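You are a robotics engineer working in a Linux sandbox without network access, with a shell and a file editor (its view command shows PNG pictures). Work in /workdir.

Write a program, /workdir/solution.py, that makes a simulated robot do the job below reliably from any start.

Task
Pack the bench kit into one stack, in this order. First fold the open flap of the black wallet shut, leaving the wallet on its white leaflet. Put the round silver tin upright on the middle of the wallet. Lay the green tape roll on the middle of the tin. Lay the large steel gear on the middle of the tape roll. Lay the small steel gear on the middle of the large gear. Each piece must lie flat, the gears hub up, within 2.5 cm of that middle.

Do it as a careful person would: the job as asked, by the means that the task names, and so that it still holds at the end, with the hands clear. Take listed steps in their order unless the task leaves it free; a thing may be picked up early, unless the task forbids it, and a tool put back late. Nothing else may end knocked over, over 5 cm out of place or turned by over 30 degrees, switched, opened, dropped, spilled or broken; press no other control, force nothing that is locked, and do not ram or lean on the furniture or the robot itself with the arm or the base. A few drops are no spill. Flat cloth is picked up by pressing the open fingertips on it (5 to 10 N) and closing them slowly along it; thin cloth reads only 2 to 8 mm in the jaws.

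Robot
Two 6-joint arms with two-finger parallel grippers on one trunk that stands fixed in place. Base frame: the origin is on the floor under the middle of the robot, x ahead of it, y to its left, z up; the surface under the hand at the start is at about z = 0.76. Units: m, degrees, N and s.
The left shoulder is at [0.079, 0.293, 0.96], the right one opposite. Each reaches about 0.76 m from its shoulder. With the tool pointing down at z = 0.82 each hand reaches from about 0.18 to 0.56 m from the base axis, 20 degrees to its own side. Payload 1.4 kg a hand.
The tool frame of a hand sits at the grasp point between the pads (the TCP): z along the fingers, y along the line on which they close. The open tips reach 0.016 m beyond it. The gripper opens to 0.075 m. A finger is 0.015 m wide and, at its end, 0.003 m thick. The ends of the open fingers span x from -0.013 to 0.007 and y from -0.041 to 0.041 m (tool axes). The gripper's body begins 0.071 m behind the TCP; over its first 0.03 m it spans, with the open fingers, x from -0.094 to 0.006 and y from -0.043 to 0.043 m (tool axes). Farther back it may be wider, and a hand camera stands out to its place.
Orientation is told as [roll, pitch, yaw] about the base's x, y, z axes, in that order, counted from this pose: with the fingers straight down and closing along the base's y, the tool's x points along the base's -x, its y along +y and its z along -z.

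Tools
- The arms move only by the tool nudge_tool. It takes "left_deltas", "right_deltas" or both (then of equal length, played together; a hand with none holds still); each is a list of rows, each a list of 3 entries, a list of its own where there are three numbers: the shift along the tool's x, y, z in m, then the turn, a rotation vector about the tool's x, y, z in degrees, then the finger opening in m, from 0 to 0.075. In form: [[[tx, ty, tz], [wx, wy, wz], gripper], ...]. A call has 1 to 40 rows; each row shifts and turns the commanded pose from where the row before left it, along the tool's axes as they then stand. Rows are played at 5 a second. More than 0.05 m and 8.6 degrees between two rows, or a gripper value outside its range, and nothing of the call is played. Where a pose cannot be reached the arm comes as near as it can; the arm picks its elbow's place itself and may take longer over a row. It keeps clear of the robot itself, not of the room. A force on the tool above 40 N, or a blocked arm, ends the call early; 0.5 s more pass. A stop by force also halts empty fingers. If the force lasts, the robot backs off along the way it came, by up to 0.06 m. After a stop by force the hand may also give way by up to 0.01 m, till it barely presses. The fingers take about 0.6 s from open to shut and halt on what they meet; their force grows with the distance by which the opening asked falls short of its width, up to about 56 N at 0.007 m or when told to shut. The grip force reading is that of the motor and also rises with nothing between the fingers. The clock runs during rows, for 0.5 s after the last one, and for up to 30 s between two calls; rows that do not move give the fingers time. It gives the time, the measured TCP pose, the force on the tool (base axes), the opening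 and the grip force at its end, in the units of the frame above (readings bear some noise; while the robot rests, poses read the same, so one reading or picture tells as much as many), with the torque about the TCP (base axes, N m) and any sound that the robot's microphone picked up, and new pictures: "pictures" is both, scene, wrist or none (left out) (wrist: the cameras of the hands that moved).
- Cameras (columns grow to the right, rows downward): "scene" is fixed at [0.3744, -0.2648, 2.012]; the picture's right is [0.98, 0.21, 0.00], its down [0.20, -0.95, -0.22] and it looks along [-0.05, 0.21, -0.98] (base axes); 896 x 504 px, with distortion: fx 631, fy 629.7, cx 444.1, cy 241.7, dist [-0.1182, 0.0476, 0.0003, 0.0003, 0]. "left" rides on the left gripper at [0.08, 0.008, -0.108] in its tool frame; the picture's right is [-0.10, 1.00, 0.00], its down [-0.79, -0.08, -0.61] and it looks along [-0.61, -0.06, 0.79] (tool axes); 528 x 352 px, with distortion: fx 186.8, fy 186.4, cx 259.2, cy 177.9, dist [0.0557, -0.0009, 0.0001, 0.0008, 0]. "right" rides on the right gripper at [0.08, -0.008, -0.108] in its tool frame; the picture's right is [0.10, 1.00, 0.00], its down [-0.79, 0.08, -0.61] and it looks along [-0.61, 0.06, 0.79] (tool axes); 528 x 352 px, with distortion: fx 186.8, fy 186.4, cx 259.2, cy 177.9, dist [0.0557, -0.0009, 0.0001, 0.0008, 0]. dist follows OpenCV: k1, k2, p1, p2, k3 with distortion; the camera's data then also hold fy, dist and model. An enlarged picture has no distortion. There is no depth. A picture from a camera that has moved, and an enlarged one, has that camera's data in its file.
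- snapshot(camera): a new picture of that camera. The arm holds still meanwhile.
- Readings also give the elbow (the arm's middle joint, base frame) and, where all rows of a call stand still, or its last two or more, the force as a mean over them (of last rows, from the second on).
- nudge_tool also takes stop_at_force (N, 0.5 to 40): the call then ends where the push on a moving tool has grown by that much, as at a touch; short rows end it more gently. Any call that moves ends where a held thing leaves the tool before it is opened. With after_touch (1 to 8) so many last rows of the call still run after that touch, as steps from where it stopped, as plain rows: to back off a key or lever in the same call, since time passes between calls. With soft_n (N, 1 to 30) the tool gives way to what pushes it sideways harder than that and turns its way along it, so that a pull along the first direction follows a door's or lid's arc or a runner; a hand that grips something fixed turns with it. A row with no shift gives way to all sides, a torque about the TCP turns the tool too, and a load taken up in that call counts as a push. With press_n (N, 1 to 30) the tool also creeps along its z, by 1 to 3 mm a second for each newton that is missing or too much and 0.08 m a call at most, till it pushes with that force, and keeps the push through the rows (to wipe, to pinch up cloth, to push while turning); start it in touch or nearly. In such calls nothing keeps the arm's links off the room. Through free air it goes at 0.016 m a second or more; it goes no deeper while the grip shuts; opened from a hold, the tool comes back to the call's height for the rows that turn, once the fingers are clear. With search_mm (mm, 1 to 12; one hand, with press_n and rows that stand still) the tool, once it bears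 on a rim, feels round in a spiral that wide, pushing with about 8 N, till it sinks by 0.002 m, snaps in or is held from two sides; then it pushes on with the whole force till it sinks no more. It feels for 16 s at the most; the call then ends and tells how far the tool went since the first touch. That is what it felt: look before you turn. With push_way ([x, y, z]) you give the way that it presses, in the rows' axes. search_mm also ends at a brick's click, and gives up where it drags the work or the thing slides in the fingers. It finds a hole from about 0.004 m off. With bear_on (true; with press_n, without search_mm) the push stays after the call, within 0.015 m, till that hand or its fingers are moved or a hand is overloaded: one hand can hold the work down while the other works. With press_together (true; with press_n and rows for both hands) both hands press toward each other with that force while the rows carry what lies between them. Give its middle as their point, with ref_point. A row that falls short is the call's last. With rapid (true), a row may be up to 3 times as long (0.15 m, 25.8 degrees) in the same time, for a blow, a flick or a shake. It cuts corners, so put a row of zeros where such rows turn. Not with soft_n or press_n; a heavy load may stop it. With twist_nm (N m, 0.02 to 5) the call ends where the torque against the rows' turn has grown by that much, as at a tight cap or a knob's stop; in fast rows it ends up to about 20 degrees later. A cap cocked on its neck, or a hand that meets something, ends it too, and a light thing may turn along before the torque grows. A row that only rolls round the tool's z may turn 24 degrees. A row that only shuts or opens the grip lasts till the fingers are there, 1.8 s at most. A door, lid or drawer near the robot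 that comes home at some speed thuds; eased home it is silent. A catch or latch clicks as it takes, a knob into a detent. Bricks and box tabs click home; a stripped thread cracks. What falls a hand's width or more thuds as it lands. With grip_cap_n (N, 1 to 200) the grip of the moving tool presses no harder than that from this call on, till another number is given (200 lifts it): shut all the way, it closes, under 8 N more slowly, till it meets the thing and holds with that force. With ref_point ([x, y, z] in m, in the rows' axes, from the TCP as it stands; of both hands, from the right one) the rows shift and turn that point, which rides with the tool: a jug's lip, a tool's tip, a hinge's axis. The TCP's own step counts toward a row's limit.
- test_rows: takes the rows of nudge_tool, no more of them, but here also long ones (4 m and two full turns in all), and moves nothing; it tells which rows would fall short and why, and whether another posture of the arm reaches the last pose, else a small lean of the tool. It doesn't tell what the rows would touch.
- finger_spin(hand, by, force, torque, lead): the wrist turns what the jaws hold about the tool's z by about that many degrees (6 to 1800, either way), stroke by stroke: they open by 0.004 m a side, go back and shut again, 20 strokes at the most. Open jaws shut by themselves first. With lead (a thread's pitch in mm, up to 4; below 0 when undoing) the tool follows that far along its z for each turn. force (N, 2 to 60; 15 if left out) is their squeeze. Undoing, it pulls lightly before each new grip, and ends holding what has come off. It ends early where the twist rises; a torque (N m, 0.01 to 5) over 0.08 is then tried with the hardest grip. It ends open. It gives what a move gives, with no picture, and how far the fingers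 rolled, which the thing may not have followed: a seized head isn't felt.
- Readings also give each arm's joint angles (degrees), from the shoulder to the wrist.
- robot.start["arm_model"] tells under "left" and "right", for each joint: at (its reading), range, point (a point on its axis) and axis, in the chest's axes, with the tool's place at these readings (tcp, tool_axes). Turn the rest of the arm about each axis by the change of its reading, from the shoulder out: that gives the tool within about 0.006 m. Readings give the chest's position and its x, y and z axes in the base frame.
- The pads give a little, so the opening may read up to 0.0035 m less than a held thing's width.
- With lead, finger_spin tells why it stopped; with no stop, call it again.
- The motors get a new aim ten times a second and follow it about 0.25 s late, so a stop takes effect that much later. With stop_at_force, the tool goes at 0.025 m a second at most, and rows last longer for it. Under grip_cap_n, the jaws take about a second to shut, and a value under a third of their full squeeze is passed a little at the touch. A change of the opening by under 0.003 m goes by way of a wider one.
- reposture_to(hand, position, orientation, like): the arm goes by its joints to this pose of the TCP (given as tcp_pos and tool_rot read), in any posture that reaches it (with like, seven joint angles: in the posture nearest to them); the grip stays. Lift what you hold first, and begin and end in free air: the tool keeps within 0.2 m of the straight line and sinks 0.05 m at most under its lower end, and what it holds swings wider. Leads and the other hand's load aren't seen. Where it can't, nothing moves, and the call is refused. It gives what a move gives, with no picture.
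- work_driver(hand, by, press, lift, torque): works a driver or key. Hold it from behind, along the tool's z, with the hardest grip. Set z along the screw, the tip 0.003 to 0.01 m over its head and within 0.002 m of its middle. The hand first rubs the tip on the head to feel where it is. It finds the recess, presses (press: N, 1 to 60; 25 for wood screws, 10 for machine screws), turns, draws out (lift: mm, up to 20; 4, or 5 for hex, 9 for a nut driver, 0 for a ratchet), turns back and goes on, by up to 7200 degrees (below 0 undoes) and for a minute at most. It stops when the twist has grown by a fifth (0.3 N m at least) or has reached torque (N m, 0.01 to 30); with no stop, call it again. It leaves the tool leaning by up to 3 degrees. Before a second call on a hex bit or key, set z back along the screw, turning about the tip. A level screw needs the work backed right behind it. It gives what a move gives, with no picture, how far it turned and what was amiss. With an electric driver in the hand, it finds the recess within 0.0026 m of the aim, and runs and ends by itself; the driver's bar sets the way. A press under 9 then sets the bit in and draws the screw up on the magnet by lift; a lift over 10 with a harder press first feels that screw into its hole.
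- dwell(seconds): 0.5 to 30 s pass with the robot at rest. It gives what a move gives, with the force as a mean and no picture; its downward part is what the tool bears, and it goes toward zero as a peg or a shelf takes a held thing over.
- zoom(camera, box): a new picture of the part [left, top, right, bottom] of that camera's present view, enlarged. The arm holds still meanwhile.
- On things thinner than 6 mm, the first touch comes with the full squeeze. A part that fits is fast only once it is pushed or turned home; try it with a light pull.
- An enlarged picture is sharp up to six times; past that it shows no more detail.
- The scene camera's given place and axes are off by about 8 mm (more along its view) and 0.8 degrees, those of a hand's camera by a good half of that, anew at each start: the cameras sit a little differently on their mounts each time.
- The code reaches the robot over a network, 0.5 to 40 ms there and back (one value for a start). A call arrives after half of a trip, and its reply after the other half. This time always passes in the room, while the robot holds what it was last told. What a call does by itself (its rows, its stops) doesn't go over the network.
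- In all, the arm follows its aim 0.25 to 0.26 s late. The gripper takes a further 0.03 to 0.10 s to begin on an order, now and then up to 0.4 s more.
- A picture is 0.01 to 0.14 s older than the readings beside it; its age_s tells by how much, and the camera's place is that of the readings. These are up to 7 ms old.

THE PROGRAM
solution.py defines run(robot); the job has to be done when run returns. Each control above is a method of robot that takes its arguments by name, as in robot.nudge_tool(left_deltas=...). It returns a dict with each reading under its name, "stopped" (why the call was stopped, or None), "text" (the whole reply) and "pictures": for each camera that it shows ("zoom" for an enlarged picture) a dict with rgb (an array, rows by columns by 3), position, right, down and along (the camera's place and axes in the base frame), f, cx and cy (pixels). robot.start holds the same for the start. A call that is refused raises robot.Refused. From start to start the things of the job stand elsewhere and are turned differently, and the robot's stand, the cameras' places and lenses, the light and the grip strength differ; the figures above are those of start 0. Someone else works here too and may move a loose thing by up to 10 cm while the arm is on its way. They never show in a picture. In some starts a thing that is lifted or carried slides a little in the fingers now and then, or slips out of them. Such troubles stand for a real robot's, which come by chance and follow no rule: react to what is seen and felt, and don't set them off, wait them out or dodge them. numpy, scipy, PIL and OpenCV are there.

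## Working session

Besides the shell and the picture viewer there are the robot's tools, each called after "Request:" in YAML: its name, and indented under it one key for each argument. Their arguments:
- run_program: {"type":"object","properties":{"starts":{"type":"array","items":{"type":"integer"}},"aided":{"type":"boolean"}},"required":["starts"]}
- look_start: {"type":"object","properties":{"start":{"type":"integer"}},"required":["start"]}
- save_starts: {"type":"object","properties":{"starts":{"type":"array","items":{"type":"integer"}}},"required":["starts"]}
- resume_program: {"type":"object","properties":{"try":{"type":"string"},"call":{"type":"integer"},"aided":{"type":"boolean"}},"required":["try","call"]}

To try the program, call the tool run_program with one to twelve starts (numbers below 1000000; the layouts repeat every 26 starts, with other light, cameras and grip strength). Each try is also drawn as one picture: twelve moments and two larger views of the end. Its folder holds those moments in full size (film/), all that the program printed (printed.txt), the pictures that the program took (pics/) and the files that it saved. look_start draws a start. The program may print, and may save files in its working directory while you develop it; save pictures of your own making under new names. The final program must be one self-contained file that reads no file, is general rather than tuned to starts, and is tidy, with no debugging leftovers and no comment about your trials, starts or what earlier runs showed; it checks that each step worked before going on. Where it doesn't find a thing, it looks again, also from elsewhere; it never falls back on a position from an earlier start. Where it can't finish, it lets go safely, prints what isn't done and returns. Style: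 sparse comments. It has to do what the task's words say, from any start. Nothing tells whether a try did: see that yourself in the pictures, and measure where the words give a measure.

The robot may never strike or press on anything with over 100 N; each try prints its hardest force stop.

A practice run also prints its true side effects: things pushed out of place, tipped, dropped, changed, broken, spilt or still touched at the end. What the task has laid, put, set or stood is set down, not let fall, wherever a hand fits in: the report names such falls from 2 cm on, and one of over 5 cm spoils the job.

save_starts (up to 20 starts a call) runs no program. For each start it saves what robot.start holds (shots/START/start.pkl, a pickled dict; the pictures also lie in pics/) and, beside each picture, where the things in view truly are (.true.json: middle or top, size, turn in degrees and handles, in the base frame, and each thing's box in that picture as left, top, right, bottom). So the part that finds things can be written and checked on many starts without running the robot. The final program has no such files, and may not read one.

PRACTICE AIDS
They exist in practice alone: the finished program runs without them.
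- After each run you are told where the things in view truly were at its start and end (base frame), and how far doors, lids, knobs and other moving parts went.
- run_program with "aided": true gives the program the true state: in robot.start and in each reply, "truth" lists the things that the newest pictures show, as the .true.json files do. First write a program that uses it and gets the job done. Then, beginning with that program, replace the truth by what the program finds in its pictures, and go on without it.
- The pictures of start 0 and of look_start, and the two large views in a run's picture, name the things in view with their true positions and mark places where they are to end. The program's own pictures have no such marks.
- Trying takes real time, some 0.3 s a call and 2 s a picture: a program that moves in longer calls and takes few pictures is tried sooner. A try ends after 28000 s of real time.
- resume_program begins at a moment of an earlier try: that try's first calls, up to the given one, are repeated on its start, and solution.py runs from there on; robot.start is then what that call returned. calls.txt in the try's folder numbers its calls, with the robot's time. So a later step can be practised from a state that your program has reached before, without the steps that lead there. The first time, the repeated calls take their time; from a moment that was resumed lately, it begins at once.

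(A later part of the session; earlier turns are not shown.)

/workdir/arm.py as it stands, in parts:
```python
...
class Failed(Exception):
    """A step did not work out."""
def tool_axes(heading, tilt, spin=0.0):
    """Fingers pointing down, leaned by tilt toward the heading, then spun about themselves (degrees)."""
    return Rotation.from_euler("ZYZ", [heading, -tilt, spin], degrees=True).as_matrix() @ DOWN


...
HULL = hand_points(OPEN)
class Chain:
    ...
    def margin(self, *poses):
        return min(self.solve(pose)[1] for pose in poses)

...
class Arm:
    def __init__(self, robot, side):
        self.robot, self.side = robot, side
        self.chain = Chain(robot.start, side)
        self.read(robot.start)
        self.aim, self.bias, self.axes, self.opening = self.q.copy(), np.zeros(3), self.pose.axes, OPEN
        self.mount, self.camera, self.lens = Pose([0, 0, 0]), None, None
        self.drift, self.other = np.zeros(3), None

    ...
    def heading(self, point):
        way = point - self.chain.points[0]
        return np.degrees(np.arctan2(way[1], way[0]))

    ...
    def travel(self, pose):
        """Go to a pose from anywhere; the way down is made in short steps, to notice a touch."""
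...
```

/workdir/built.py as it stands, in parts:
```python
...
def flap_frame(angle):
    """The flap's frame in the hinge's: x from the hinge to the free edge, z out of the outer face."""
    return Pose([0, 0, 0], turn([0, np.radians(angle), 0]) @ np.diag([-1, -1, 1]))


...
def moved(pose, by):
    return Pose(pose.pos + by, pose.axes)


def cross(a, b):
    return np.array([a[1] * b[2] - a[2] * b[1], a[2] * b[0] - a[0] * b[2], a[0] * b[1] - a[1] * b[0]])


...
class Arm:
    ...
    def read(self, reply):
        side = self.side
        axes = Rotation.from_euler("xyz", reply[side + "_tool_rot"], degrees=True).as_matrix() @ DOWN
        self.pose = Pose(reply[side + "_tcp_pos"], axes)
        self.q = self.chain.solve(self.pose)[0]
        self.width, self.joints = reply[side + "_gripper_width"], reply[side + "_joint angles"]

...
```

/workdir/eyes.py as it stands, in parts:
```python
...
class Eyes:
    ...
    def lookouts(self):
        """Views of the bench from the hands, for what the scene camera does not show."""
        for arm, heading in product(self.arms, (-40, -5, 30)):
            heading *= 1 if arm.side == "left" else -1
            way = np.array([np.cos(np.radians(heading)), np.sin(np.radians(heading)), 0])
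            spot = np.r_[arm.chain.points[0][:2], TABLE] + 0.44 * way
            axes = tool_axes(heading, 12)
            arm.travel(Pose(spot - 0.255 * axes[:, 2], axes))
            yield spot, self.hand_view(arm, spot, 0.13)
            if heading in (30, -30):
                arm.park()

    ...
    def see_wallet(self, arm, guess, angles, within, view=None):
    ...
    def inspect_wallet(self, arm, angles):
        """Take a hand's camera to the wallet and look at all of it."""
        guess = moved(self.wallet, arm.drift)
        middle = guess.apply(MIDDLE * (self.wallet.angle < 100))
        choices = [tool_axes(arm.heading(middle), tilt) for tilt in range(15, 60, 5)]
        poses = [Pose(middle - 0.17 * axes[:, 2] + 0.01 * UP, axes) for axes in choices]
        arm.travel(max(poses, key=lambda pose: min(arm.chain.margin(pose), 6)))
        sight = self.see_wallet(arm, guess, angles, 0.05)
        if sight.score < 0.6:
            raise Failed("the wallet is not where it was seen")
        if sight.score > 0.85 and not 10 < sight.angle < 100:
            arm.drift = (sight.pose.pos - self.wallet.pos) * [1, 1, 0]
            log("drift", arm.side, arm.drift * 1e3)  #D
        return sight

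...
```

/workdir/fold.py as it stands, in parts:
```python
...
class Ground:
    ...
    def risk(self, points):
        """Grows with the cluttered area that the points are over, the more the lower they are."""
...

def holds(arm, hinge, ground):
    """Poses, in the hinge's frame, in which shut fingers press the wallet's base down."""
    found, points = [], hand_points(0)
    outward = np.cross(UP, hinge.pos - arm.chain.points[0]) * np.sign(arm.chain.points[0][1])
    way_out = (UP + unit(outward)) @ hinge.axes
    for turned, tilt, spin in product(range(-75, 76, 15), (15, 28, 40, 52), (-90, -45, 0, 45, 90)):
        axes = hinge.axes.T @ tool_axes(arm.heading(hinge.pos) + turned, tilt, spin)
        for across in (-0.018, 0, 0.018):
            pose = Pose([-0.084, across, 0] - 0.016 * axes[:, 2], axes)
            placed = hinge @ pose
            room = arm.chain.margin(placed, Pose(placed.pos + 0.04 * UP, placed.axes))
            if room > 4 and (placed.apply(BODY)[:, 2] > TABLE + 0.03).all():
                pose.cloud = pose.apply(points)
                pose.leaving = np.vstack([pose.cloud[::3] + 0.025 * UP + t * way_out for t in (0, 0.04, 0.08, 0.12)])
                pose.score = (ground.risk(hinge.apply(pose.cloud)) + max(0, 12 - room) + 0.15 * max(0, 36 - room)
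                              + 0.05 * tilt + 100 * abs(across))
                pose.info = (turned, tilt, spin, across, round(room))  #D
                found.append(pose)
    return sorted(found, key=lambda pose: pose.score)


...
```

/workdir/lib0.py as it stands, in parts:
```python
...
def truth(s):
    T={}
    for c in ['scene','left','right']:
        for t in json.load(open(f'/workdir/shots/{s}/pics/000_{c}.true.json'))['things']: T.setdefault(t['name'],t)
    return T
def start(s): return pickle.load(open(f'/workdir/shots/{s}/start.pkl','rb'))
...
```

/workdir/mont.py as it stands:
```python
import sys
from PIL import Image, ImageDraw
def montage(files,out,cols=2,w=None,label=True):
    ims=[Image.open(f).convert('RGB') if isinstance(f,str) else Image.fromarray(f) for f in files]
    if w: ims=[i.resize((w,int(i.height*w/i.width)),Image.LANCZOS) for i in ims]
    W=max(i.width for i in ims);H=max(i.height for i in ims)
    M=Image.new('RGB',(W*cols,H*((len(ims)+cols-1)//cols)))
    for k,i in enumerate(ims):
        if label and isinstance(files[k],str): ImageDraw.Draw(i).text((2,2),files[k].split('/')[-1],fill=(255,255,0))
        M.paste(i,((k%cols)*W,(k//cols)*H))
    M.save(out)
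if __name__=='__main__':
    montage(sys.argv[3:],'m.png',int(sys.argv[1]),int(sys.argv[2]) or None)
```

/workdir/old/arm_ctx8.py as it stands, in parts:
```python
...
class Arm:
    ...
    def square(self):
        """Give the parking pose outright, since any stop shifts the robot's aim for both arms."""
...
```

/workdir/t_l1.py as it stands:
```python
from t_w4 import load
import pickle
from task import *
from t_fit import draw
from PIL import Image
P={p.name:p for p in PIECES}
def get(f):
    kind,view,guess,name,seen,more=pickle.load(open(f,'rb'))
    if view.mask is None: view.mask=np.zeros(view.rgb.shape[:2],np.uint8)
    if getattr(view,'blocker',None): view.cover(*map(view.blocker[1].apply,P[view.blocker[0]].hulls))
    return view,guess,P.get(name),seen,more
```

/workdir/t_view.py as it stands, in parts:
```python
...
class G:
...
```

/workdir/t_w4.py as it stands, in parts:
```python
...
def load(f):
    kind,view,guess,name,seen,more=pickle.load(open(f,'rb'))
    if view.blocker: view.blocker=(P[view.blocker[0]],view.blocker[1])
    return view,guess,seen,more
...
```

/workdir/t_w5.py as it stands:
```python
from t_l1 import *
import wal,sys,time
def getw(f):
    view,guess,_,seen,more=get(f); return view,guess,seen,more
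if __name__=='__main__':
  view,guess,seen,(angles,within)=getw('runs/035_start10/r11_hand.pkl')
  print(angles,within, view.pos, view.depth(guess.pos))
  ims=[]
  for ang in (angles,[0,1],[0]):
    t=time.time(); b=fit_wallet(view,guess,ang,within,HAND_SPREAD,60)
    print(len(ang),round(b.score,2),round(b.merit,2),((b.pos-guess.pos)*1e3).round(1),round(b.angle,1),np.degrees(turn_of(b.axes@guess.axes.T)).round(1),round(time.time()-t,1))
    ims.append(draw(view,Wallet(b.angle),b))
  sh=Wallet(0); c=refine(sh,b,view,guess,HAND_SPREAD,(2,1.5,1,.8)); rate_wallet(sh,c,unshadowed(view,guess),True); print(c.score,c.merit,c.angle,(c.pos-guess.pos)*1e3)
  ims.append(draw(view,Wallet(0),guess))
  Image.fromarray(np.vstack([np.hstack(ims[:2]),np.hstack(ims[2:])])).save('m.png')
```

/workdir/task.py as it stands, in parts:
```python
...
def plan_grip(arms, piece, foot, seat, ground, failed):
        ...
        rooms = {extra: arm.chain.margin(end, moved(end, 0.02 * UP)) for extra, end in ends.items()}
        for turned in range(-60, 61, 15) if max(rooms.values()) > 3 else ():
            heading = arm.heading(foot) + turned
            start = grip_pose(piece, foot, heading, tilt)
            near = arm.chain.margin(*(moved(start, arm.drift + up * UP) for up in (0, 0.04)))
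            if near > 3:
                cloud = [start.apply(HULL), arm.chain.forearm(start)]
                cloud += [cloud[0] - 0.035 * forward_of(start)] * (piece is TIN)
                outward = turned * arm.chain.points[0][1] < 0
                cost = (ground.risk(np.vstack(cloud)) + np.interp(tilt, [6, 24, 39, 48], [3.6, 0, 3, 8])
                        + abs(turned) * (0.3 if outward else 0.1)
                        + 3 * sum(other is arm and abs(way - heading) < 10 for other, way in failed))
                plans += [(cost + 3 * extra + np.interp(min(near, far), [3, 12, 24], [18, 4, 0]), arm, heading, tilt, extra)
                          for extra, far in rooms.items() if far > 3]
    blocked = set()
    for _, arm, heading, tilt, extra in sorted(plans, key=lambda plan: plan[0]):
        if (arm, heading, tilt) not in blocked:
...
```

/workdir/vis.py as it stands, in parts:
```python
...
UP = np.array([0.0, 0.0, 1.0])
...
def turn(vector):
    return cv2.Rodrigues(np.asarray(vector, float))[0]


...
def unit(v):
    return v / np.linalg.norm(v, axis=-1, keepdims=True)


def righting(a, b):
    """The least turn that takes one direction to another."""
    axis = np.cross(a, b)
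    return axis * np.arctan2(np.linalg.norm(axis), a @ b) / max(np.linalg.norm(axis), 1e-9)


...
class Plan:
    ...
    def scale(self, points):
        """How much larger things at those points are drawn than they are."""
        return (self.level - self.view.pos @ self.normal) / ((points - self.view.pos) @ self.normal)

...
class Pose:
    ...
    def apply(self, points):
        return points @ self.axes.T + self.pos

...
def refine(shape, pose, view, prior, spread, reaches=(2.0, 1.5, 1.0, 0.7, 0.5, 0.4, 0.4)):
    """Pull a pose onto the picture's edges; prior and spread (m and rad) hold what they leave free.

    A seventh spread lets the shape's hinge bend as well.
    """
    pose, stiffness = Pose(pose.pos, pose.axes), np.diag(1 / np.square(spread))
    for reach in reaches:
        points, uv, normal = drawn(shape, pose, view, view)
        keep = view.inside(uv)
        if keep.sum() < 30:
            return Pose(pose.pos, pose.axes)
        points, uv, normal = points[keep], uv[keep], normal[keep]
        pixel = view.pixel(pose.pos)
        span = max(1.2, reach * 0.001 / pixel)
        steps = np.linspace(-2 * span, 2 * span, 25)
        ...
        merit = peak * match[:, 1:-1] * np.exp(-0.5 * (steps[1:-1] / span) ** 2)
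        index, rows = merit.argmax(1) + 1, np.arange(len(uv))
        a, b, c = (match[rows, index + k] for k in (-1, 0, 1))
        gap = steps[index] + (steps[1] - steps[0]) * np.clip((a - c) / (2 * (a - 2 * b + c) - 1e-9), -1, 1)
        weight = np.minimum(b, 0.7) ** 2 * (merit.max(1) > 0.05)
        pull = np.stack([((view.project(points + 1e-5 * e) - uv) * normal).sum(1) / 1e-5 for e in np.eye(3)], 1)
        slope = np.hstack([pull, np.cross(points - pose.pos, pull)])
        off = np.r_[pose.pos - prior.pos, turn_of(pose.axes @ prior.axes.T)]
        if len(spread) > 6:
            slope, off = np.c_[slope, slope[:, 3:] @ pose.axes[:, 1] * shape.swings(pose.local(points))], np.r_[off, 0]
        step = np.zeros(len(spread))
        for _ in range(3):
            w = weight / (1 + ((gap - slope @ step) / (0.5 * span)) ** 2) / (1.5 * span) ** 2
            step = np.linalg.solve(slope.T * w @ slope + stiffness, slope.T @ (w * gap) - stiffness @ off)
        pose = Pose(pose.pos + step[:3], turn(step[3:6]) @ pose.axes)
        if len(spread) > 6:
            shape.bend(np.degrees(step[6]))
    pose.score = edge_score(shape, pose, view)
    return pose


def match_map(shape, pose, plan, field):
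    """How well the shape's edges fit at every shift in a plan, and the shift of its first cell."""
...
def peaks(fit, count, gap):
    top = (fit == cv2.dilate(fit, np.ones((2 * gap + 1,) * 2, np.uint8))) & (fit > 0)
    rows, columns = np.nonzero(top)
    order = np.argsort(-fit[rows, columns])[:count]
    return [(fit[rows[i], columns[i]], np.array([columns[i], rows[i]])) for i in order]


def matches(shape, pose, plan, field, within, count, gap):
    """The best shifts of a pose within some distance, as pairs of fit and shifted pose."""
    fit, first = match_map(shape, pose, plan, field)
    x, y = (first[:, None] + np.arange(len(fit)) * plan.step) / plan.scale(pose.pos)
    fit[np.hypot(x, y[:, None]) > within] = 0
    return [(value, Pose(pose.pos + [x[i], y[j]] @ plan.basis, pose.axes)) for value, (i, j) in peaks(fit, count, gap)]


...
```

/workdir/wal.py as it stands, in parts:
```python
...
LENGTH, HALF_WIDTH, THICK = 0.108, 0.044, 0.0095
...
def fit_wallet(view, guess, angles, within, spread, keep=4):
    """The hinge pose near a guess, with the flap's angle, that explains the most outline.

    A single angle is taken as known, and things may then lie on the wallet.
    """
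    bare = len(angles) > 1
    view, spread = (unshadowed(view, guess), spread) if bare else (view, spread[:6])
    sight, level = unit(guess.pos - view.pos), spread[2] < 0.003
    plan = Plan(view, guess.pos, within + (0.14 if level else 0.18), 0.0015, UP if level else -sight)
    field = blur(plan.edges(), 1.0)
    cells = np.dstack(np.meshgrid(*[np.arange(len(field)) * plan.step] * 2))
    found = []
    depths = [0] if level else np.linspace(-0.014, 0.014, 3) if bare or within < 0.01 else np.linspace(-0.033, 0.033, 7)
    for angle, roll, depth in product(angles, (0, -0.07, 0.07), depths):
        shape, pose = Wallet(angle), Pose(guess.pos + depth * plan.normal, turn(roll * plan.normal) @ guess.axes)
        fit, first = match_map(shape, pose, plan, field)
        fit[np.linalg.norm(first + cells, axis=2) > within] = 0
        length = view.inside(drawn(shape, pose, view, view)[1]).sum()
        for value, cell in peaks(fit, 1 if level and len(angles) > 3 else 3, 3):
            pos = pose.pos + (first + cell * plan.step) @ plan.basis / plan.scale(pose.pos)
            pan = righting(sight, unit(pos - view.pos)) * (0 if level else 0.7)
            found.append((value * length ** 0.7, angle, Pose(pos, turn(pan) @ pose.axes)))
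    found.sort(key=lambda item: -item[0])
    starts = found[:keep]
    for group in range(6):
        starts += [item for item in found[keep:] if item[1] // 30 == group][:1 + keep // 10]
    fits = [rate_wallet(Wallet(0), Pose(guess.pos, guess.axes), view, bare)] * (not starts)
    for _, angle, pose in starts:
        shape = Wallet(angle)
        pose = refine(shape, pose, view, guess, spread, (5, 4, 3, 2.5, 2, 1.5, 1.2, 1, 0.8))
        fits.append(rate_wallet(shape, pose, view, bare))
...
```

View /workdir/m.png

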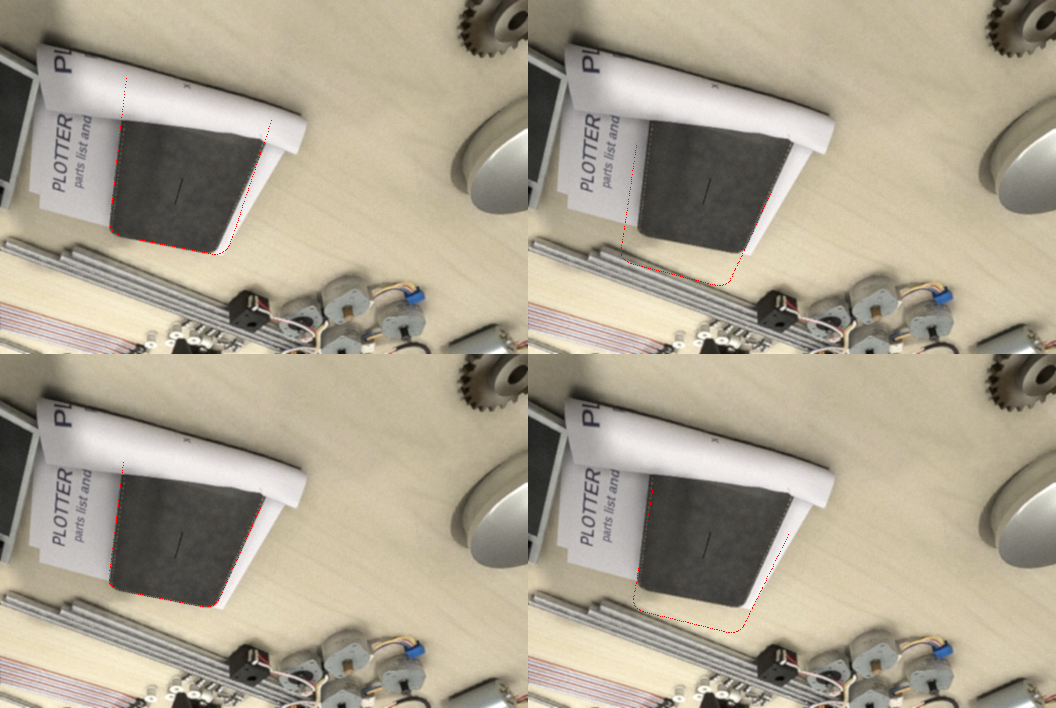

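```bash
cd /workdir && python3 - <<'E'
s=open('vis.py').read()
def rep(a,b,cnt=1):
    global s
    assert a in s,a
    s=s.replace(a,b,cnt)
rep('''    pose, stiffness = Pose(pose.pos, pose.axes), np.diag(1 / np.square(spread))
''','''    pose, hinged = Pose(pose.pos, pose.axes), len(spread) > 6
''')
rep('''        if len(spread) > 6:
            slope, off''','''        if hinged:
            slope, off''')
rep('''        step = np.zeros(len(spread))
        for _ in range(3):
''','''        step, stiffness = np.zeros(len(spread)), np.diag(1 / np.square(spread))
        for _ in range(3):
            if hinged and step[6] < -np.radians(shape.angle):
                stiffness[6, 6], off[6] = 1e10, np.radians(shape.angle)
''')
rep('''        if len(spread) > 6:
            shape.bend''','''        if hinged:
            shape.bend''')
open('vis.py','w').write(s)
s=open('wal.py').read()
rep('''    cells = np.dstack(np.meshgrid(*[np.arange(len(field)) * plan.step] * 2))
''','')
rep('''        fit, first = match_map(shape, pose, plan, field)
        fit[np.linalg.norm(first + cells, axis=2) > within] = 0
''','')
rep('''        for value, cell in peaks(fit, 1 if level and len(angles) > 3 else 3, 3):
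            pos = pose.pos + (first + cell * plan.step) @ plan.basis / plan.scale(pose.pos)
            pan = righting(sight, unit(pos - view.pos)) * (0 if level else 0.7)
            found.append((value * length ** 0.7, angle, Pose(pos, turn(pan) @ pose.axes)))
''','''        for value, match in matches(shape, pose, plan, field, within, 1 if level and len(angles) > 3 else 3, 3):
            pan = righting(sight, unit(match.pos - view.pos)) * (0 if level else 0.7)
            found.append((value * length ** 0.7, angle, Pose(match.pos, turn(pan) @ pose.axes)))
''')
open('wal.py','w').write(s)
E
python3 t_w5.py
cat > t_regw.py <<'E'
import sys,glob,time
from t_w5 import *
for d in sorted(sum([glob.glob(f'runs/{r}') for r in sys.argv[1:]],[])):
    n=0; last=None
    for f in sorted(glob.glob(d+'/r*_hand.pkl'),key=lambda f:int(f.split('/r')[-1].split('_')[0])):
        view,guess,seen,(angles,within)=getw(f)
        if last is not None and np.linalg.norm(seen.pos-last)<0.003 and within>0.01: continue
        last=seen.pos
        new=fit_wallet(view,guess,angles,within,*((HAND_SPREAD, 60) if within > 0.01 else (AGAIN_SPREAD, 8))); n+=1
        if np.linalg.norm(new.pos-seen.pos)>0.003 or abs(new.score-seen.score)>0.05 or abs(new.angle-seen.angle)>3:
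            print(f[5:],len(angles),within,'old %.2f %.0f'%(seen.score,seen.angle),((seen.pos-guess.pos)*1e3).round(1),'new %.2f %.0f'%(new.score,new.angle),((new.pos-guess.pos)*1e3).round(1),flush=True)
    print(d,n,flush=True)
E
(timeout 550 python3 t_regw.py '035_*' '034_start1[03]' > a.txt &  timeout 550 python3 t_regw.py '034_start[19]' '034_start1[12]' '033_*' > b.txt; wait); cat a.txt b.txt | cut -c1-170
```

```text
range(0, 176, 8) 0.05 [ 0.40671263 -0.13195521  1.02829767] 0.24524181967323821
22 0.98 0.52 [ -6.1  -6.1 -11. ] 0.0 [-3.1  4.1  2.2] 3.9
2 0.98 0.52 [ -6.1  -6.1 -11. ] 0.0 [-3.1  4.1  2.2] 1.4
1 0.97 0.51 [ -6.4  -6.1 -10.7] 0.0 [-3.8  3.6  2.1] 1.3
0.965799697969497 0.5029047055202596 0.0 [ -6.2692668   -6.13024609 -10.56301882]
034_start10/r25_hand.pkl 1 0.008 old 0.00 0 [1.5 7.5 0. ] new 0.00 0 [-0.3  0.6  0.3]
runs/034_start10 12
034_start13/r16_hand.pkl 3 0.045 old 0.85 109 [-17.2  14.2 -20.8] new 0.86 111 [-10.6  13.1 -26.1]
runs/034_start13 9
035_start1/r11_hand.pkl 22 0.05 old 0.97 0 [ 9.5 23.3  6.1] new 0.99 0 [13.8 27.5  1.7]
runs/035_start1 7
035_start10/r11_hand.pkl 22 0.05 old 0.56 13 [-20.7 -11.8 -19.5] new 0.98 0 [ -6.1  -6.1 -11. ]
runs/035_start10 5
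runs/035_start13 17
runs/035_start14 7
runs/035_start15 8
runs/035_start18 7
runs/035_start19 7
runs/035_start21 7
runs/033_start11 8
runs/033_start16 7
runs/033_start22 7
033_start3/r11_hand.pkl 22 0.05 old 0.92 0 [-3.4  9.7 17. ] new 1.00 0 [ 1.7 15.7 10.7]
runs/033_start3 9
033_start4/r10_hand.pkl 22 0.05 old 0.99 0 [-11.9  13.5  -5.3] new 0.99 0 [-9.9 13.6 -7.9]
runs/033_start4 8
runs/033_start5 7
034_start1/r11_hand.pkl 22 0.05 old 0.96 0 [ 7.5 14.3  9.3] new 0.99 0 [12.6 19.2  4.2]
runs/034_start1 8
runs/034_start11 7
runs/034_start12 8
runs/034_start9 8
```

```bash
cd /workdir && python3 - <<'E'
s=open('eyes.py').read()
a=s.index("        choices = [tool_axes(arm.heading(middle), tilt) for tilt in range(15, 60, 5)]")
b=s.index("        if sight.score > 0.85 and not 10")
s=s[:a]+'''        for distance, turned in ((0.17, 0), (0.2, 25)):
            choices = [tool_axes(arm.heading(middle) + turned * arm.outward, tilt) for tilt in range(15, 60, 5)]
            poses = [Pose(middle - distance * axes[:, 2] + 0.01 * UP, axes) for axes in choices]
            arm.travel(max(poses, key=lambda pose: min(arm.chain.margin(pose), 6)))
            sight = self.see_wallet(arm, guess, angles, 0.05)
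            if sight.score > 0.6:
                break
        else:
            raise Failed("the wallet is not where it was seen")
'''+s[b:]
s=s.replace('''            heading *= 1 if arm.side == "left" else -1
''','''            heading *= arm.outward
''')
open('eyes.py','w').write(s)
s=open('arm.py').read()
s=s.replace('''        self.robot, self.side = robot, side
''','''        self.robot, self.side, self.outward = robot, side, 1 if side == "left" else -1
''')
open('arm.py','w').write(s)
s=open('task.py').read()
s=s.replace("outward = turned * arm.chain.points[0][1] < 0","outward = turned * arm.outward < 0")
open('task.py','w').write(s)
s=open('fold.py').read()
s=s.replace("* np.sign(arm.chain.points[0][1])","* arm.outward")
open('fold.py','w').write(s)
E
cat t_view.py lib0.py | head -90; ls runs | grep -E "start(6|32)$"; python3 - <<'E'
import sys; sys.path.insert(0,'/workdir')
import json,glob
for s in (6,32):
    f=glob.glob(f'/workdir/shots/{s}/pics/*scene*.true.json')[0]
    T=json.load(open(f))
    for t in (T if isinstance(T,list) else T.get('things',T)):
        print(s,{k:v for k,v in t.items() if k!='box'})
E
```

```text
from fold import *
from lib0 import start,truth
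from t_trk import load
import time,sys,glob
np.set_printoptions(precision=3,suppress=True,linewidth=200)
class R: pass
class G:
    def risk(self,p): return 0.
    def loom(self,p): return 0.
def bench(n):
    for m in (n,n+26):
        if m>=40: continue
        T=truth(m)
        if 'measuring jug' in T and n!=6: return Pose(np.r_[T['measuring jug']['centre'][:2],0])
        if 'stepper tester' in T and n!=6: return Pose(np.r_[np.array(T['stepper tester']['centre'][:2])+[-.21,-.3],0])
        k='brass-pinion round stepper motor'
        if k in T:
            A=turn(np.radians(T[k]['yaw']+146)*UP); return Pose(np.r_[T[k]['centre'][:2],0]+A@[-.202,-.703,0],A)
    return Pose([.44,-.53,0])
def limb(arm,pose):
    c=arm.chain;q=c.solve(pose)[0];P=Pose([0,0,0]);pts=[]
    for axis,point,angle in zip(c.axes,c.points,q-c.zero):
        pts.append(P.apply(point)); s=turn(axis*angle); P=P@Pose(point-s@point,s)
    return np.vstack([np.linspace(pts[2],pts[3],10),np.linspace(pts[3],pts[4],4)])
def gap(B,pts):
    L=B.local(pts); jug=np.hypot(np.maximum(np.hypot(L[:,0],L[:,1]-.02)-.085,0),np.maximum(L[:,2]-.956,0))
    bath=np.linalg.norm(np.maximum(np.abs(L-[.26,0.03,.76])-[.1,.14,.17],0),axis=1)
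    return np.array([jug.min(),bath.min()])
def clearance(B,arm,poses):
    return np.round(np.min([np.minimum(gap(B,p.apply(hand_points(OPEN))),gap(B,limb(arm,p))-.035) for p in poses],0)*1e3).astype(int)
def parked(n):
    for d in sorted(glob.glob(f'runs/02[1-57-9]_start{n}')+glob.glob(f'runs/0[3-9]?_start{n}'))[::-1]:
        f=[x for x in sorted(glob.glob(d+'/pics/*scene.png')) if not x.split('/')[-1].startswith('000')]
        if f: return load(f[0])
if __name__=='__main__':
  for n in [int(a) for a in sys.argv[1:]] or range(26):
    r=R();r.start=start(n);T=truth(n);arms=[Arm(r,'left'),Arm(r,'right')]
    if 'wallet flap' not in T: print(n,'no');continue
    y=np.radians(T['wallet']['yaw']);hinge=Pose(T['wallet flap']['pivot'],turn(y*UP));angle=T['wallet flap']['now']
    for a in arms:
        v=View(r.start['pictures'][a.side]);a.camera=a.pose.inverse()@Pose(v.pos,v.axes)
    t=time.time(); B=bench(n); v=parked(n); g=G()
    if v:
        g=Ground(v,hinge.pos,hinge.pos)
        for x, radius in ((-0.08, 0.075), (-0.04, 0.075), (0, 0.055), (-0.055 * np.cos(np.radians(angle)), 0.05)): g.clear(hinge.apply(np.array([x, 0, 0])), radius)
    s,h,u=plan_fold(arms,hinge,angle,g)
    print(n,'g' if v else '',*s.info.values(),h and h.info,u,end=' ')
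    vp=viewpoint(s.arm,hinge@s.entry(angle)[0],hinge,angle,h,g)
    print('      gaps stroke',clearance(B,s.arm,[hinge@p for p in s.entry(angle)]),'view',clearance(B,s.arm,[vp]),'hold',h and clearance(B,arms[s.arm is arms[0]],[hinge@h]),round(time.time()-t,1))
import numpy as np, json, pickle
from scipy.spatial.transform import Rotation as Rot
R0=np.diag([-1.,1,-1]); Z=np.array([0,0,1.])
def rot(rpy): return Rot.from_euler('xyz',rpy,degrees=True).as_matrix()@R0
def rpy(R): return Rot.from_matrix(R@R0).as_euler('xyz',degrees=True)
def rv(v): return Rot.from_rotvec(v).as_matrix()
def logR(R): return Rot.from_matrix(R).as_rotvec()
def tool(head,tilt,roll=0):
    return Rot.from_euler('ZYX',[head,-tilt,roll],degrees=True).as_matrix()@R0
class Kin:
    def __init__(s,start,side):
        m=start['arm_model'][side]; s.idx=[i for i in range(7) if np.linalg.norm(m['axis'][i])>.5]
        A=np.array(start['chest axes']).T; o=np.array(start['chest position'])
        s.at=np.radians(np.array(m['at'])[s.idx]); s.rng=np.radians(np.array(m['range'])[s.idx])
        s.pt=np.array(m['point'])[s.idx]@A.T+o; s.ax=np.array(m['axis'])[s.idx]@A.T
        s.ax/=np.linalg.norm(s.ax,axis=1)[:,None]
        s.p=A@np.array(m['tcp'])+o; s.R=Rot.from_matrix(A@np.array(m['tool_axes']).T).as_matrix()
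    def fk(s,q):
        R=np.eye(3);t=np.zeros(3);W=[];P=[]
        for w,p,d in zip(s.ax,s.pt,q-s.at):
            W.append(R@w);P.append(R@p+t)
            K=np.array([[0,-w[2],w[1]],[w[2],0,-w[0]],[-w[1],w[0],0]])
            E=np.eye(3)+np.sin(d)*K+(1-np.cos(d))*K@K
            t=t+R@(p-E@p);R=R@E
        p=R@s.p+t;W=np.array(W);P=np.array(P)
        return p,R@s.R,np.vstack([np.cross(W,p-P).T,W.T]),P
    def ik(s,p,R,q=None):
        q=s.at.copy() if q is None else q.copy()
        for i in range(60):
            a,B,J,_=s.fk(q); e=np.r_[p-a,.2*logR(R@B.T)]
            if np.linalg.norm(e)<2e-5: break
            J=J*np.array([1,1,1,.2,.2,.2])[:,None]
            d=J.T@np.linalg.solve(J@J.T+1e-5*np.eye(6),e)
            q=np.clip(q+d*min(1,.4/np.abs(d).max()),s.rng[:,0],s.rng[:,1])
        return q,np.linalg.norm(e)
def truth(s):
    T={}
    for c in ['scene','left','right']:
        for t in json.load(open(f'/workdir/shots/{s}/pics/000_{c}.true.json'))['things']: T.setdefault(t['name'],t)
    return T
def start(s): return pickle.load(open(f'/workdir/shots/{s}/start.pkl','rb'))
014_start6
015_start6
016_start6
018_start6
020_start6
021_start6
6 {'name': 'wallet flap', 'centre': [0.475, 0.541, 0.791], 'moves': 'turns', 'axis': [-0.93, 0.37, 0.0], 'pivot': [0.457, 0.494, 0.77], 'now': 150.0, 'shut_open': [0.0, 175.0]}
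6 {'name': 'grease tin', 'centre': [0.269, 0.481, 0.773], 'size': [0.069, 0.069, 0.026], 'yaw': -45.0, 'tilt': 0, 'foot_top_z': [0.76, 0.786]}
6 {'name': 'wallet', 'centre': [0.437, 0.444, 0.767], 'size': [0.11, 0.088, 0.009], 'yaw': 69.0, 'tilt': 2, 'foot_top_z': [0.761, 0.774]}
6 {'name': 'insulating tape', 'centre': [0.574, 0.136, 0.769], 'size': [0.062, 0.062, 0.019], 'yaw': 38.0, 'tilt': 0, 'foot_top_z': [0.76, 0.779]}
6 {'name': 'grease tin lid', 'centre': [0.269, 0.481, 0.784], 'size': [0.072, 0.072, 0.008], 'yaw': -45.0, 'tilt': 0, 'foot_top_z': [0.78, 0.788]}
6 {'name': 'large spur gear', 'centre': [0.488, 0.167, 0.768], 'size': [0.052, 0.052, 0.016], 'yaw': 68.0, 'tilt': 0, 'foot_top_z': [0.76, 0.776]}
6 {'name': 'small spur gear', 'centre': [0.305, 0.249, 0.768], 'size': [0.04, 0.04, 0.016], 'yaw': -149.0, 'tilt': 0, 'foot_top_z': [0.76, 0.776]}
6 {'name': 'five-way motor plug', 'centre': [0.302, 0.633, 0.764], 'size': [0.014, 0.008, 0.015], 'yaw': 32.0, 'tilt': 90, 'foot_top_z': [0.76, 0.768]}
6 {'name': 'motor lead', 'centre': [0.326, 0.617, 0.766], 'corners': [[0.347, 0.618, 0.773], [0.306, 0.627, 0.764], [0.308, 0.624, 0.764], [0.341, 0.614, 0.77]], 'top_z': 0.773}
6 {'name': 'ferrite-lead round stepper motor', 'centre': [0.312, 0.664, 0.77], 'size': [0.057, 0.044, 0.021], 'yaw': -46.0, 'tilt': 0, 'foot_top_z': [0.76, 0.781]}
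6 {'name': 'brushed motor', 'centre': [0.215, 0.737, 0.779], 'size': [0.037, 0.037, 0.061], 'yaw': 136.0, 'tilt': 90, 'foot_top_z': [0.76, 0.797]}
6 {'name': 'pinion', 'centre': [0.369, 0.611, 0.79], 'moves': 'turns', 'axis': [0.0, 0.0, 1.0], 'pivot': [0.369, 0.611, 0.783], 'now': -0.0, 'shut_open': [0.0, 360.0]}
6 {'name': 'brass-pinion round stepper motor', 'centre': [0.368, 0.612, 0.771], 'size': [0.056, 0.045, 0.023], 'yaw': -101.0, 'tilt': 0, 'foot_top_z': [0.76, 0.783]}
6 {'name': 'motor lead', 'centre': [0.329, 0.69, 0.771], 'corners': [[0.338, 0.703, 0.767], [0.314, 0.686, 0.771], [0.314, 0.686, 0.771], [0.339, 0.699, 0.768]], 'top_z': 0.772}
6 {'name': 'phase wire', 'centre': [0.168, 0.776, 0.767], 'corners': [[0.183, 0.797, 0.777], [0.183, 0.797, 0.777], [0.151, 0.755, 0.761], [0.151, 0.755, 0.761]], 'top_z': 0.778}
6 {'name': 'motor lead', 'centre': [0.299, 0.741, 0.771], 'corners': [[0.363, 0.726, 0.771], [0.263, 0.793, 0.767], [0.259, 0.768, 0.763], [0.363, 0.726, 0.771]], 'top_z': 0.784}
32 {'name': 'wallet flap', 'centre': [0.475, 0.541, 0.791], 'moves': 'turns', 'axis': [-0.93, 0.37, 0.0], 'pivot': [0.456, 0.494, 0.77], 'now': 150.0, 'shut_open': [0.0, 175.0]}
32 {'name': 'grease tin', 'centre': [0.269, 0.481, 0.773], 'size': [0.069, 0.069, 0.026], 'yaw': -45.0, 'tilt': 0, 'foot_top_z': [0.76, 0.786]}
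32 {'name': 'wallet', 'centre': [0.437, 0.444, 0.767], 'size': [0.11, 0.088, 0.009], 'yaw': 69.0, 'tilt': 2, 'foot_top_z': [0.761, 0.774]}
32 {'name': 'insulating tape', 'centre': [0.574, 0.136, 0.769], 'size': [0.062, 0.062, 0.019], 'yaw': 38.0, 'tilt': 0, 'foot_top_z': [0.76, 0.779]}
32 {'name': 'grease tin lid', 'centre': [0.269, 0.481, 0.784], 'size': [0.072, 0.072, 0.008], 'yaw': -45.0, 'tilt': 0, 'foot_top_z': [0.78, 0.788]}
32 {'name': 'large spur gear', 'centre': [0.488, 0.167, 0.768], 'size': [0.052, 0.052, 0.016], 'yaw': 68.0, 'tilt': 0, 'foot_top_z': [0.76, 0.776]}
32 {'name': 'small spur gear', 'centre': [0.305, 0.249, 0.768], 'size': [0.04, 0.04, 0.016], 'yaw': -149.0, 'tilt': 0, 'foot_top_z': [0.76, 0.776]}
32 {'name': 'hollow-ended pulley', 'centre': [0.311, 0.663, 0.79], 'moves': 'turns', 'axis': [0.0, 0.0, 1.0], 'pivot': [0.311, 0.663, 0.781], 'now': 0.0, 'shut_open': [0.0, 360.0]}
32 {'name': 'brushed motor', 'centre': [0.215, 0.738, 0.779], 'size': [0.037, 0.037, 0.061], 'yaw': 136.0, 'tilt': 90, 'foot_top_z': [0.76, 0.797]}
32 {'name': 'five-way motor plug', 'centre': [0.302, 0.633, 0.764], 'size': [0.014, 0.008, 0.015], 'yaw': 32.0, 'tilt': 90, 'foot_top_z': [0.76, 0.768]}
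32 {'name': 'ferrite-lead round stepper motor', 'centre': [0.311, 0.664, 0.77], 'size': [0.057, 0.044, 0.021], 'yaw': -46.0, 'tilt': 0, 'foot_top_z': [0.76, 0.781]}
32 {'name': 'motor lead', 'centre': [0.326, 0.617, 0.766], 'corners': [[0.346, 0.618, 0.773], [0.306, 0.627, 0.764], [0.308, 0.624, 0.764], [0.341, 0.614, 0.77]], 'top_z': 0.773}
32 {'name': 'motor lead', 'centre': [0.329, 0.691, 0.771], 'corners': [[0.338, 0.703, 0.767], [0.313, 0.687, 0.771], [0.313, 0.687, 0.771], [0.338, 0.699, 0.768]], 'top_z': 0.772}
32 {'name': 'phase wire', 'centre': [0.167, 0.776, 0.767], 'corners': [[0.182, 0.797, 0.777], [0.182, 0.797, 0.777], [0.15, 0.755, 0.761], [0.15, 0.755, 0.761]], 'top_z': 0.778}
32 {'name': 'motor lead', 'centre': [0.299, 0.741, 0.771], 'corners': [[0.362, 0.726, 0.771], [0.263, 0.793, 0.767], [0.259, 0.768, 0.763], [0.362, 0.726, 0.771]], 'top_z': 0.784}
32 {'name': 'pinion', 'centre': [0.369, 0.611, 0.79], 'moves': 'turns', 'axis': [0.0, 0.0, 1.0], 'pivot': [0.369, 0.611, 0.783], 'now': -0.0, 'shut_open': [0.0, 360.0]}
```

```bash
cd /workdir && ls shots/6 shots/6/pics runs/023_start6 | head -60; python3 mont.py 2 896 shots/6/pics/000_scene.png shots/32/pics/000_scene.png
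```

```text
shots/6:
pics
start.pkl

shots/6/pics:
000_left.json
000_left.png
000_left.true.json
000_right.json
000_right.png
000_right.true.json
000_scene.json
000_scene.png
000_scene.true.jsonls: cannot access 'runs/023_start6': No such file or directory
```

View /workdir/m.png

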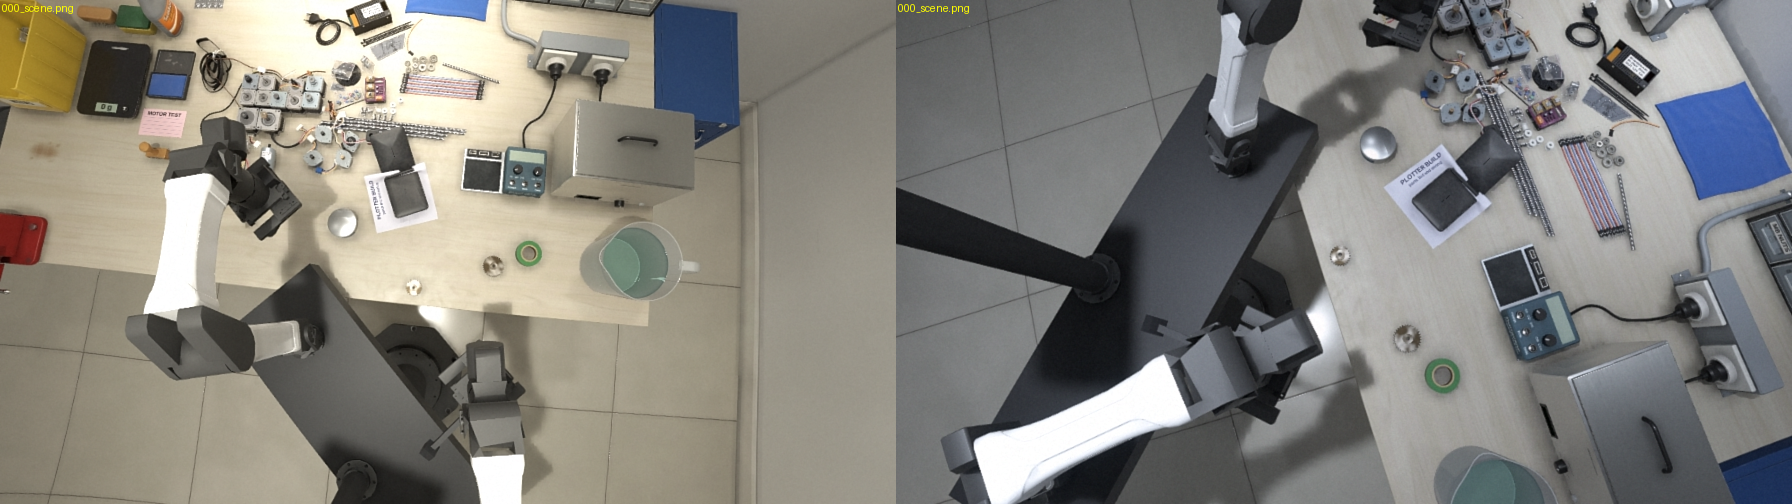

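```bash
cd /workdir && cat > t_lag7.py <<'E'
import re,glob,numpy as np
np.set_printoptions(precision=2,suppress=True,linewidth=200)
V=lambda s:np.array(s.split(),float)
rows=[]
for d in sorted(glob.glob('runs/03[2-5]_start*')):
    seg=0;held=0;side=''
    for l in open(d+'/log.txt'):
        if l.startswith(('PLAN','scene wallet')): seg+=1;held=0
        if l.startswith('PLAN'): side=l
        if l.startswith('scene'): side=''
        if l.startswith('gripped'): held=1
        m=re.match(r'\s+(move|nudge) \[(.*?)\] \[(.*?)\] (c?) lag \[(.*?)\] lead \[(.*?)\] room (\S+)',l)
        if m and side: rows.append(dict(d=d,seg=seg,held=held,kind=m[1],err=V(m[2]),bias=V(m[3]),c=m[4],lag=V(m[5]),lead=V(m[6]),room=float(m[7]),piece=side.split()[1]))
print(len(rows))
for kind in ('move','nudge'):
  for held in (0,1):
    R=[r for r in rows if r['kind']==kind and r['held']==held and not r['c']]
    E=np.array([r['err'] for r in R]); print(kind,held,len(R),'err mean',E.mean(0),'sd',E.std(0),'z pct',np.percentile(E[:,2],[1,5,50,95,99]))
for held in (0,1):
  for j in range(4):
    R=[r for r in rows if r['kind']=='move' and r['held']==held and not r['c']]
    for s in (1,-1):
        x=np.array([(r['lag'][j],r['lead'][j]) for r in R if s*r['lead'][j]>[.19,.4,.33,.19][j]])
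        print('held',held,'J',j+1,s,len(x),'lag %.2f sd %.2f lead %.2f resid sd %.2f'%(x[:,0].mean(),x[:,0].std(),x[:,1].mean(),(x[:,0]-x[:,1]).std()))
# first nudge after a move, with load
x=[(a['bias'][2],a['err'][2],b['err'][2]) for a,b in zip(rows,rows[1:]) if a['kind']=='move' and b['kind']=='nudge' and b['held'] and a['seg']==b['seg'] and a['d']==b['d']]
x=np.array(x); print(len(x),np.corrcoef(x.T)[2],np.polyfit(x[:,0],x[:,2],1),x[:,2].mean(),x[:,2].std(),np.sort(x[:,2])[:12])
# autocorrelation of the residual
for j in range(4):
    p=np.array([(a['lag'][j]-a['lead'][j],b['lag'][j]-b['lead'][j]) for a,b in zip(rows,rows[1:]) if a['kind']==b['kind']=='move' and a['seg']==b['seg'] and a['d']==b['d'] and not a['c'] and not b['c']])
    print('J',j+1,'auto',np.corrcoef(p.T)[0,1].round(2),p.std(0))
E
python3 t_lag7.py
```

```text
1629
move 0 436 err mean [-0.61  0.01 -0.74] sd [1.1  0.97 1.46] z pct [-4.1 -3.2 -0.8  1.5  2.7]
move 1 451 err mean [-1.1  -0.06 -1.73] sd [3.74 1.81 6.  ] z pct [-13.45 -10.65  -2.5    9.1   10.55]
nudge 0 336 err mean [-0.18 -0.08 -0.4 ] sd [1.41 0.89 1.49] z pct [-5.01 -2.2  -0.3   1.5   3.  ]
nudge 1 182 err mean [ 0.51 -0.01 -1.45] sd [2.89 1.46 3.46] z pct [-9.1  -7.58 -1.05  3.59  6.68]
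held 0 J 1 1 191 lag 0.13 sd 0.14 lead 0.20 resid sd 0.14
held 0 J 1 -1 198 lag -0.19 sd 0.14 lead -0.20 resid sd 0.14
held 0 J 2 1 429 lag 0.63 sd 0.28 lead 0.73 resid sd 0.26
held 0 J 2 -1 3 lag -0.42 sd 0.50 lead -0.95 resid sd 0.45
held 0 J 3 1 271 lag 0.19 sd 0.47 lead 0.34 resid sd 0.47
held 0 J 3 -1 118 lag -0.60 sd 0.32 lead -0.34 resid sd 0.32
held 0 J 4 1 66 lag 0.30 sd 0.24 lead 0.20 resid sd 0.24
held 0 J 4 -1 353 lag -0.25 sd 0.37 lead -0.20 resid sd 0.37
held 1 J 1 1 193 lag 0.14 sd 0.13 lead 0.20 resid sd 0.13
held 1 J 1 -1 207 lag -0.18 sd 0.18 lead -0.20 resid sd 0.18
held 1 J 2 1 202 lag 0.78 sd 1.13 lead 0.97 resid sd 1.11
held 1 J 2 -1 245 lag -0.96 sd 0.63 lead -0.87 resid sd 0.63
held 1 J 3 1 251 lag -0.05 sd 1.26 lead 0.34 resid sd 1.26
held 1 J 3 -1 197 lag -1.38 sd 2.30 lead -0.34 resid sd 2.30
held 1 J 4 1 278 lag 0.23 sd 1.00 lead 0.20 resid sd 1.00
held 1 J 4 -1 171 lag -0.64 sd 0.83 lead -0.20 resid sd 0.83
106 [ 0.1 -0.1  1. ] [ 0.17 -3.39] -2.5264150943396224 3.4819562352107623 [-9.5 -9.1 -9.1 -8.7 -8.3 -8.  -7.6 -7.6 -7.6 -7.3 -7.3 -7.3]
J 1 auto 0.39 [0.16 0.16]
J 2 auto 0.78 [0.73 0.77]
J 3 auto 0.84 [1.56 1.59]
J 4 auto 0.71 [0.79 0.83]
```

```bash
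cd /workdir && python3 - <<'E'
s=open('fold.py').read()
new='''class Pinch:
    """One way to take the flap's edge between the fingers and turn it; poses are in the hinge's frame."""

    def __init__(self, arm, slant, side, until):
        way = np.array([np.cos(slant), np.sin(slant), 0])
        axes = np.c_[np.cross(way, side * UP), side * UP, -way]
        self.arm, self.until = arm, until
        self.grip = Pose([0.078, 0, THICK / 2] + way * [0.02, 0.032, 0], axes)

    def at(self, angle):
        return flap_frame(angle) @ self.grip

    def entry(self, angle):
        """The poses just clear of the flap and astride it."""
        astride = self.at(angle)
        return moved(astride, -0.05 * astride.axes[:, 2]), astride


def plan_pinch(arm, hinge, angle, ground):
    """The safest pinch for a flap at that angle, or None."""
    plans = []
    for slant, side, until in product(np.radians(range(-75, 76, 15)), (-1, 1), (30, 40, 50)):
        pinch = Pinch(arm, slant, side, until)
        poses = [hinge @ pose for a in np.linspace(angle + 4, until, 4) for pose in pinch.entry(a)]
        cloud = np.vstack([pose.apply(HULL) for pose in poses])
        room, low = arm.chain.margin(*poses), cloud[:, 2].min() - TABLE
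        if room > 4 and low > 0.025:
            pinch.info = dict(side=arm.side, slant=round(np.degrees(slant)), flip=side, until=until, room=round(room), low=round(low * 1e3), risk=round(ground.risk(cloud), 1))  #D
            plans.append((ground.risk(cloud) + max(0, 15 - room) + 400 * max(0, 0.045 - low) + 0.4 * until, pinch))
    return min(plans, key=lambda plan: plan[0], default=(0, None))[1]


def holds('''
s=s.replace("def holds(",new,1)
open('fold.py','w').write(s)
E
cat > t_pinch.py <<'E'
from t_view import *
for n in [int(a) for a in sys.argv[1:]] or range(26):
    r=R();r.start=start(n);T=truth(n);arms=[Arm(r,'left'),Arm(r,'right')]
    if 'wallet flap' not in T: print(n,'no');continue
    y=np.radians(T['wallet']['yaw']);hinge=Pose(T['wallet flap']['pivot'],turn(y*UP))
    arm=min(arms,key=lambda a:np.linalg.norm(hinge.pos-a.chain.points[0]))
    d=np.linalg.norm((hinge.pos-arm.chain.points[0])[:2])
    for angle in range(150,60,-5):
        p=plan_pinch(arm,hinge,angle,G())
        if p: break
    print(n,'dist %.2f rel yaw %.0f'%(d,(T['wallet']['yaw']-arm.heading(hinge.pos)+180)%360-180),angle,p and list(p.info.values()))
E
python3 t_pinch.py
```

```text
0 dist 0.56 rel yaw 114 135 ['left', -60, 1, 40, 22, 25, 0.0]
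1 dist 0.66 rel yaw -105 135 ['right', 60, -1, 50, 15, 25, 0.0]
2 dist 0.54 rel yaw -86 135 ['right', 45, -1, 40, 32, 26, 0.0]
3 dist 0.59 rel yaw -99 135 ['right', 45, -1, 40, 21, 26, 0.0]
4 dist 0.40 rel yaw 110 135 ['right', -45, 1, 40, 21, 26, 0.0]
5 dist 0.61 rel yaw -42 95 ['right', 60, -1, 40, 14, 31, 0.0]
6 dist 0.44 rel yaw 43 125 ['left', -60, 1, 50, 7, 36, 0.0]
7 dist 0.63 rel yaw 88 135 ['left', -45, 1, 40, 22, 26, 0.0]
8 dist 0.45 rel yaw -101 135 ['right', 30, -1, 40, 18, 28, 0.0]
9 dist 0.61 rel yaw -88 135 ['right', 45, -1, 40, 31, 28, 0.0]
10 dist 0.50 rel yaw 162 65 None
11 dist 0.54 rel yaw 89 135 ['left', -30, 1, 40, 22, 28, 0.0]
12 dist 0.53 rel yaw -74 135 ['right', 45, -1, 40, 27, 26, 0.0]
13 dist 0.56 rel yaw 122 135 ['left', -60, 1, 50, 21, 25, 0.0]
14 dist 0.58 rel yaw 15 75 ['right', -45, 1, 50, 14, 46, 0.0]
15 dist 0.61 rel yaw 100 135 ['left', -60, 1, 40, 34, 25, 0.0]
16 dist 0.60 rel yaw -86 135 ['right', 45, -1, 40, 30, 26, 0.0]
17 dist 0.63 rel yaw 20 70 ['left', -60, 1, 40, 11, 31, 0.0]
18 dist 0.57 rel yaw -115 135 ['right', 60, -1, 40, 21, 25, 0.0]
19 dist 0.62 rel yaw 34 85 ['left', -60, 1, 40, 9, 31, 0.0]
20 dist 0.66 rel yaw 2 65 None
21 dist 0.64 rel yaw 5 65 None
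22 dist 0.47 rel yaw -104 135 ['right', 45, -1, 40, 26, 26, 0.0]
23 dist 0.59 rel yaw -20 75 ['right', 30, 1, 50, 16, 46, 0.0]
24 dist 0.57 rel yaw 111 135 ['right', -60, 1, 40, 24, 25, 0.0]
25 dist 0.60 rel yaw -136 65 None
```

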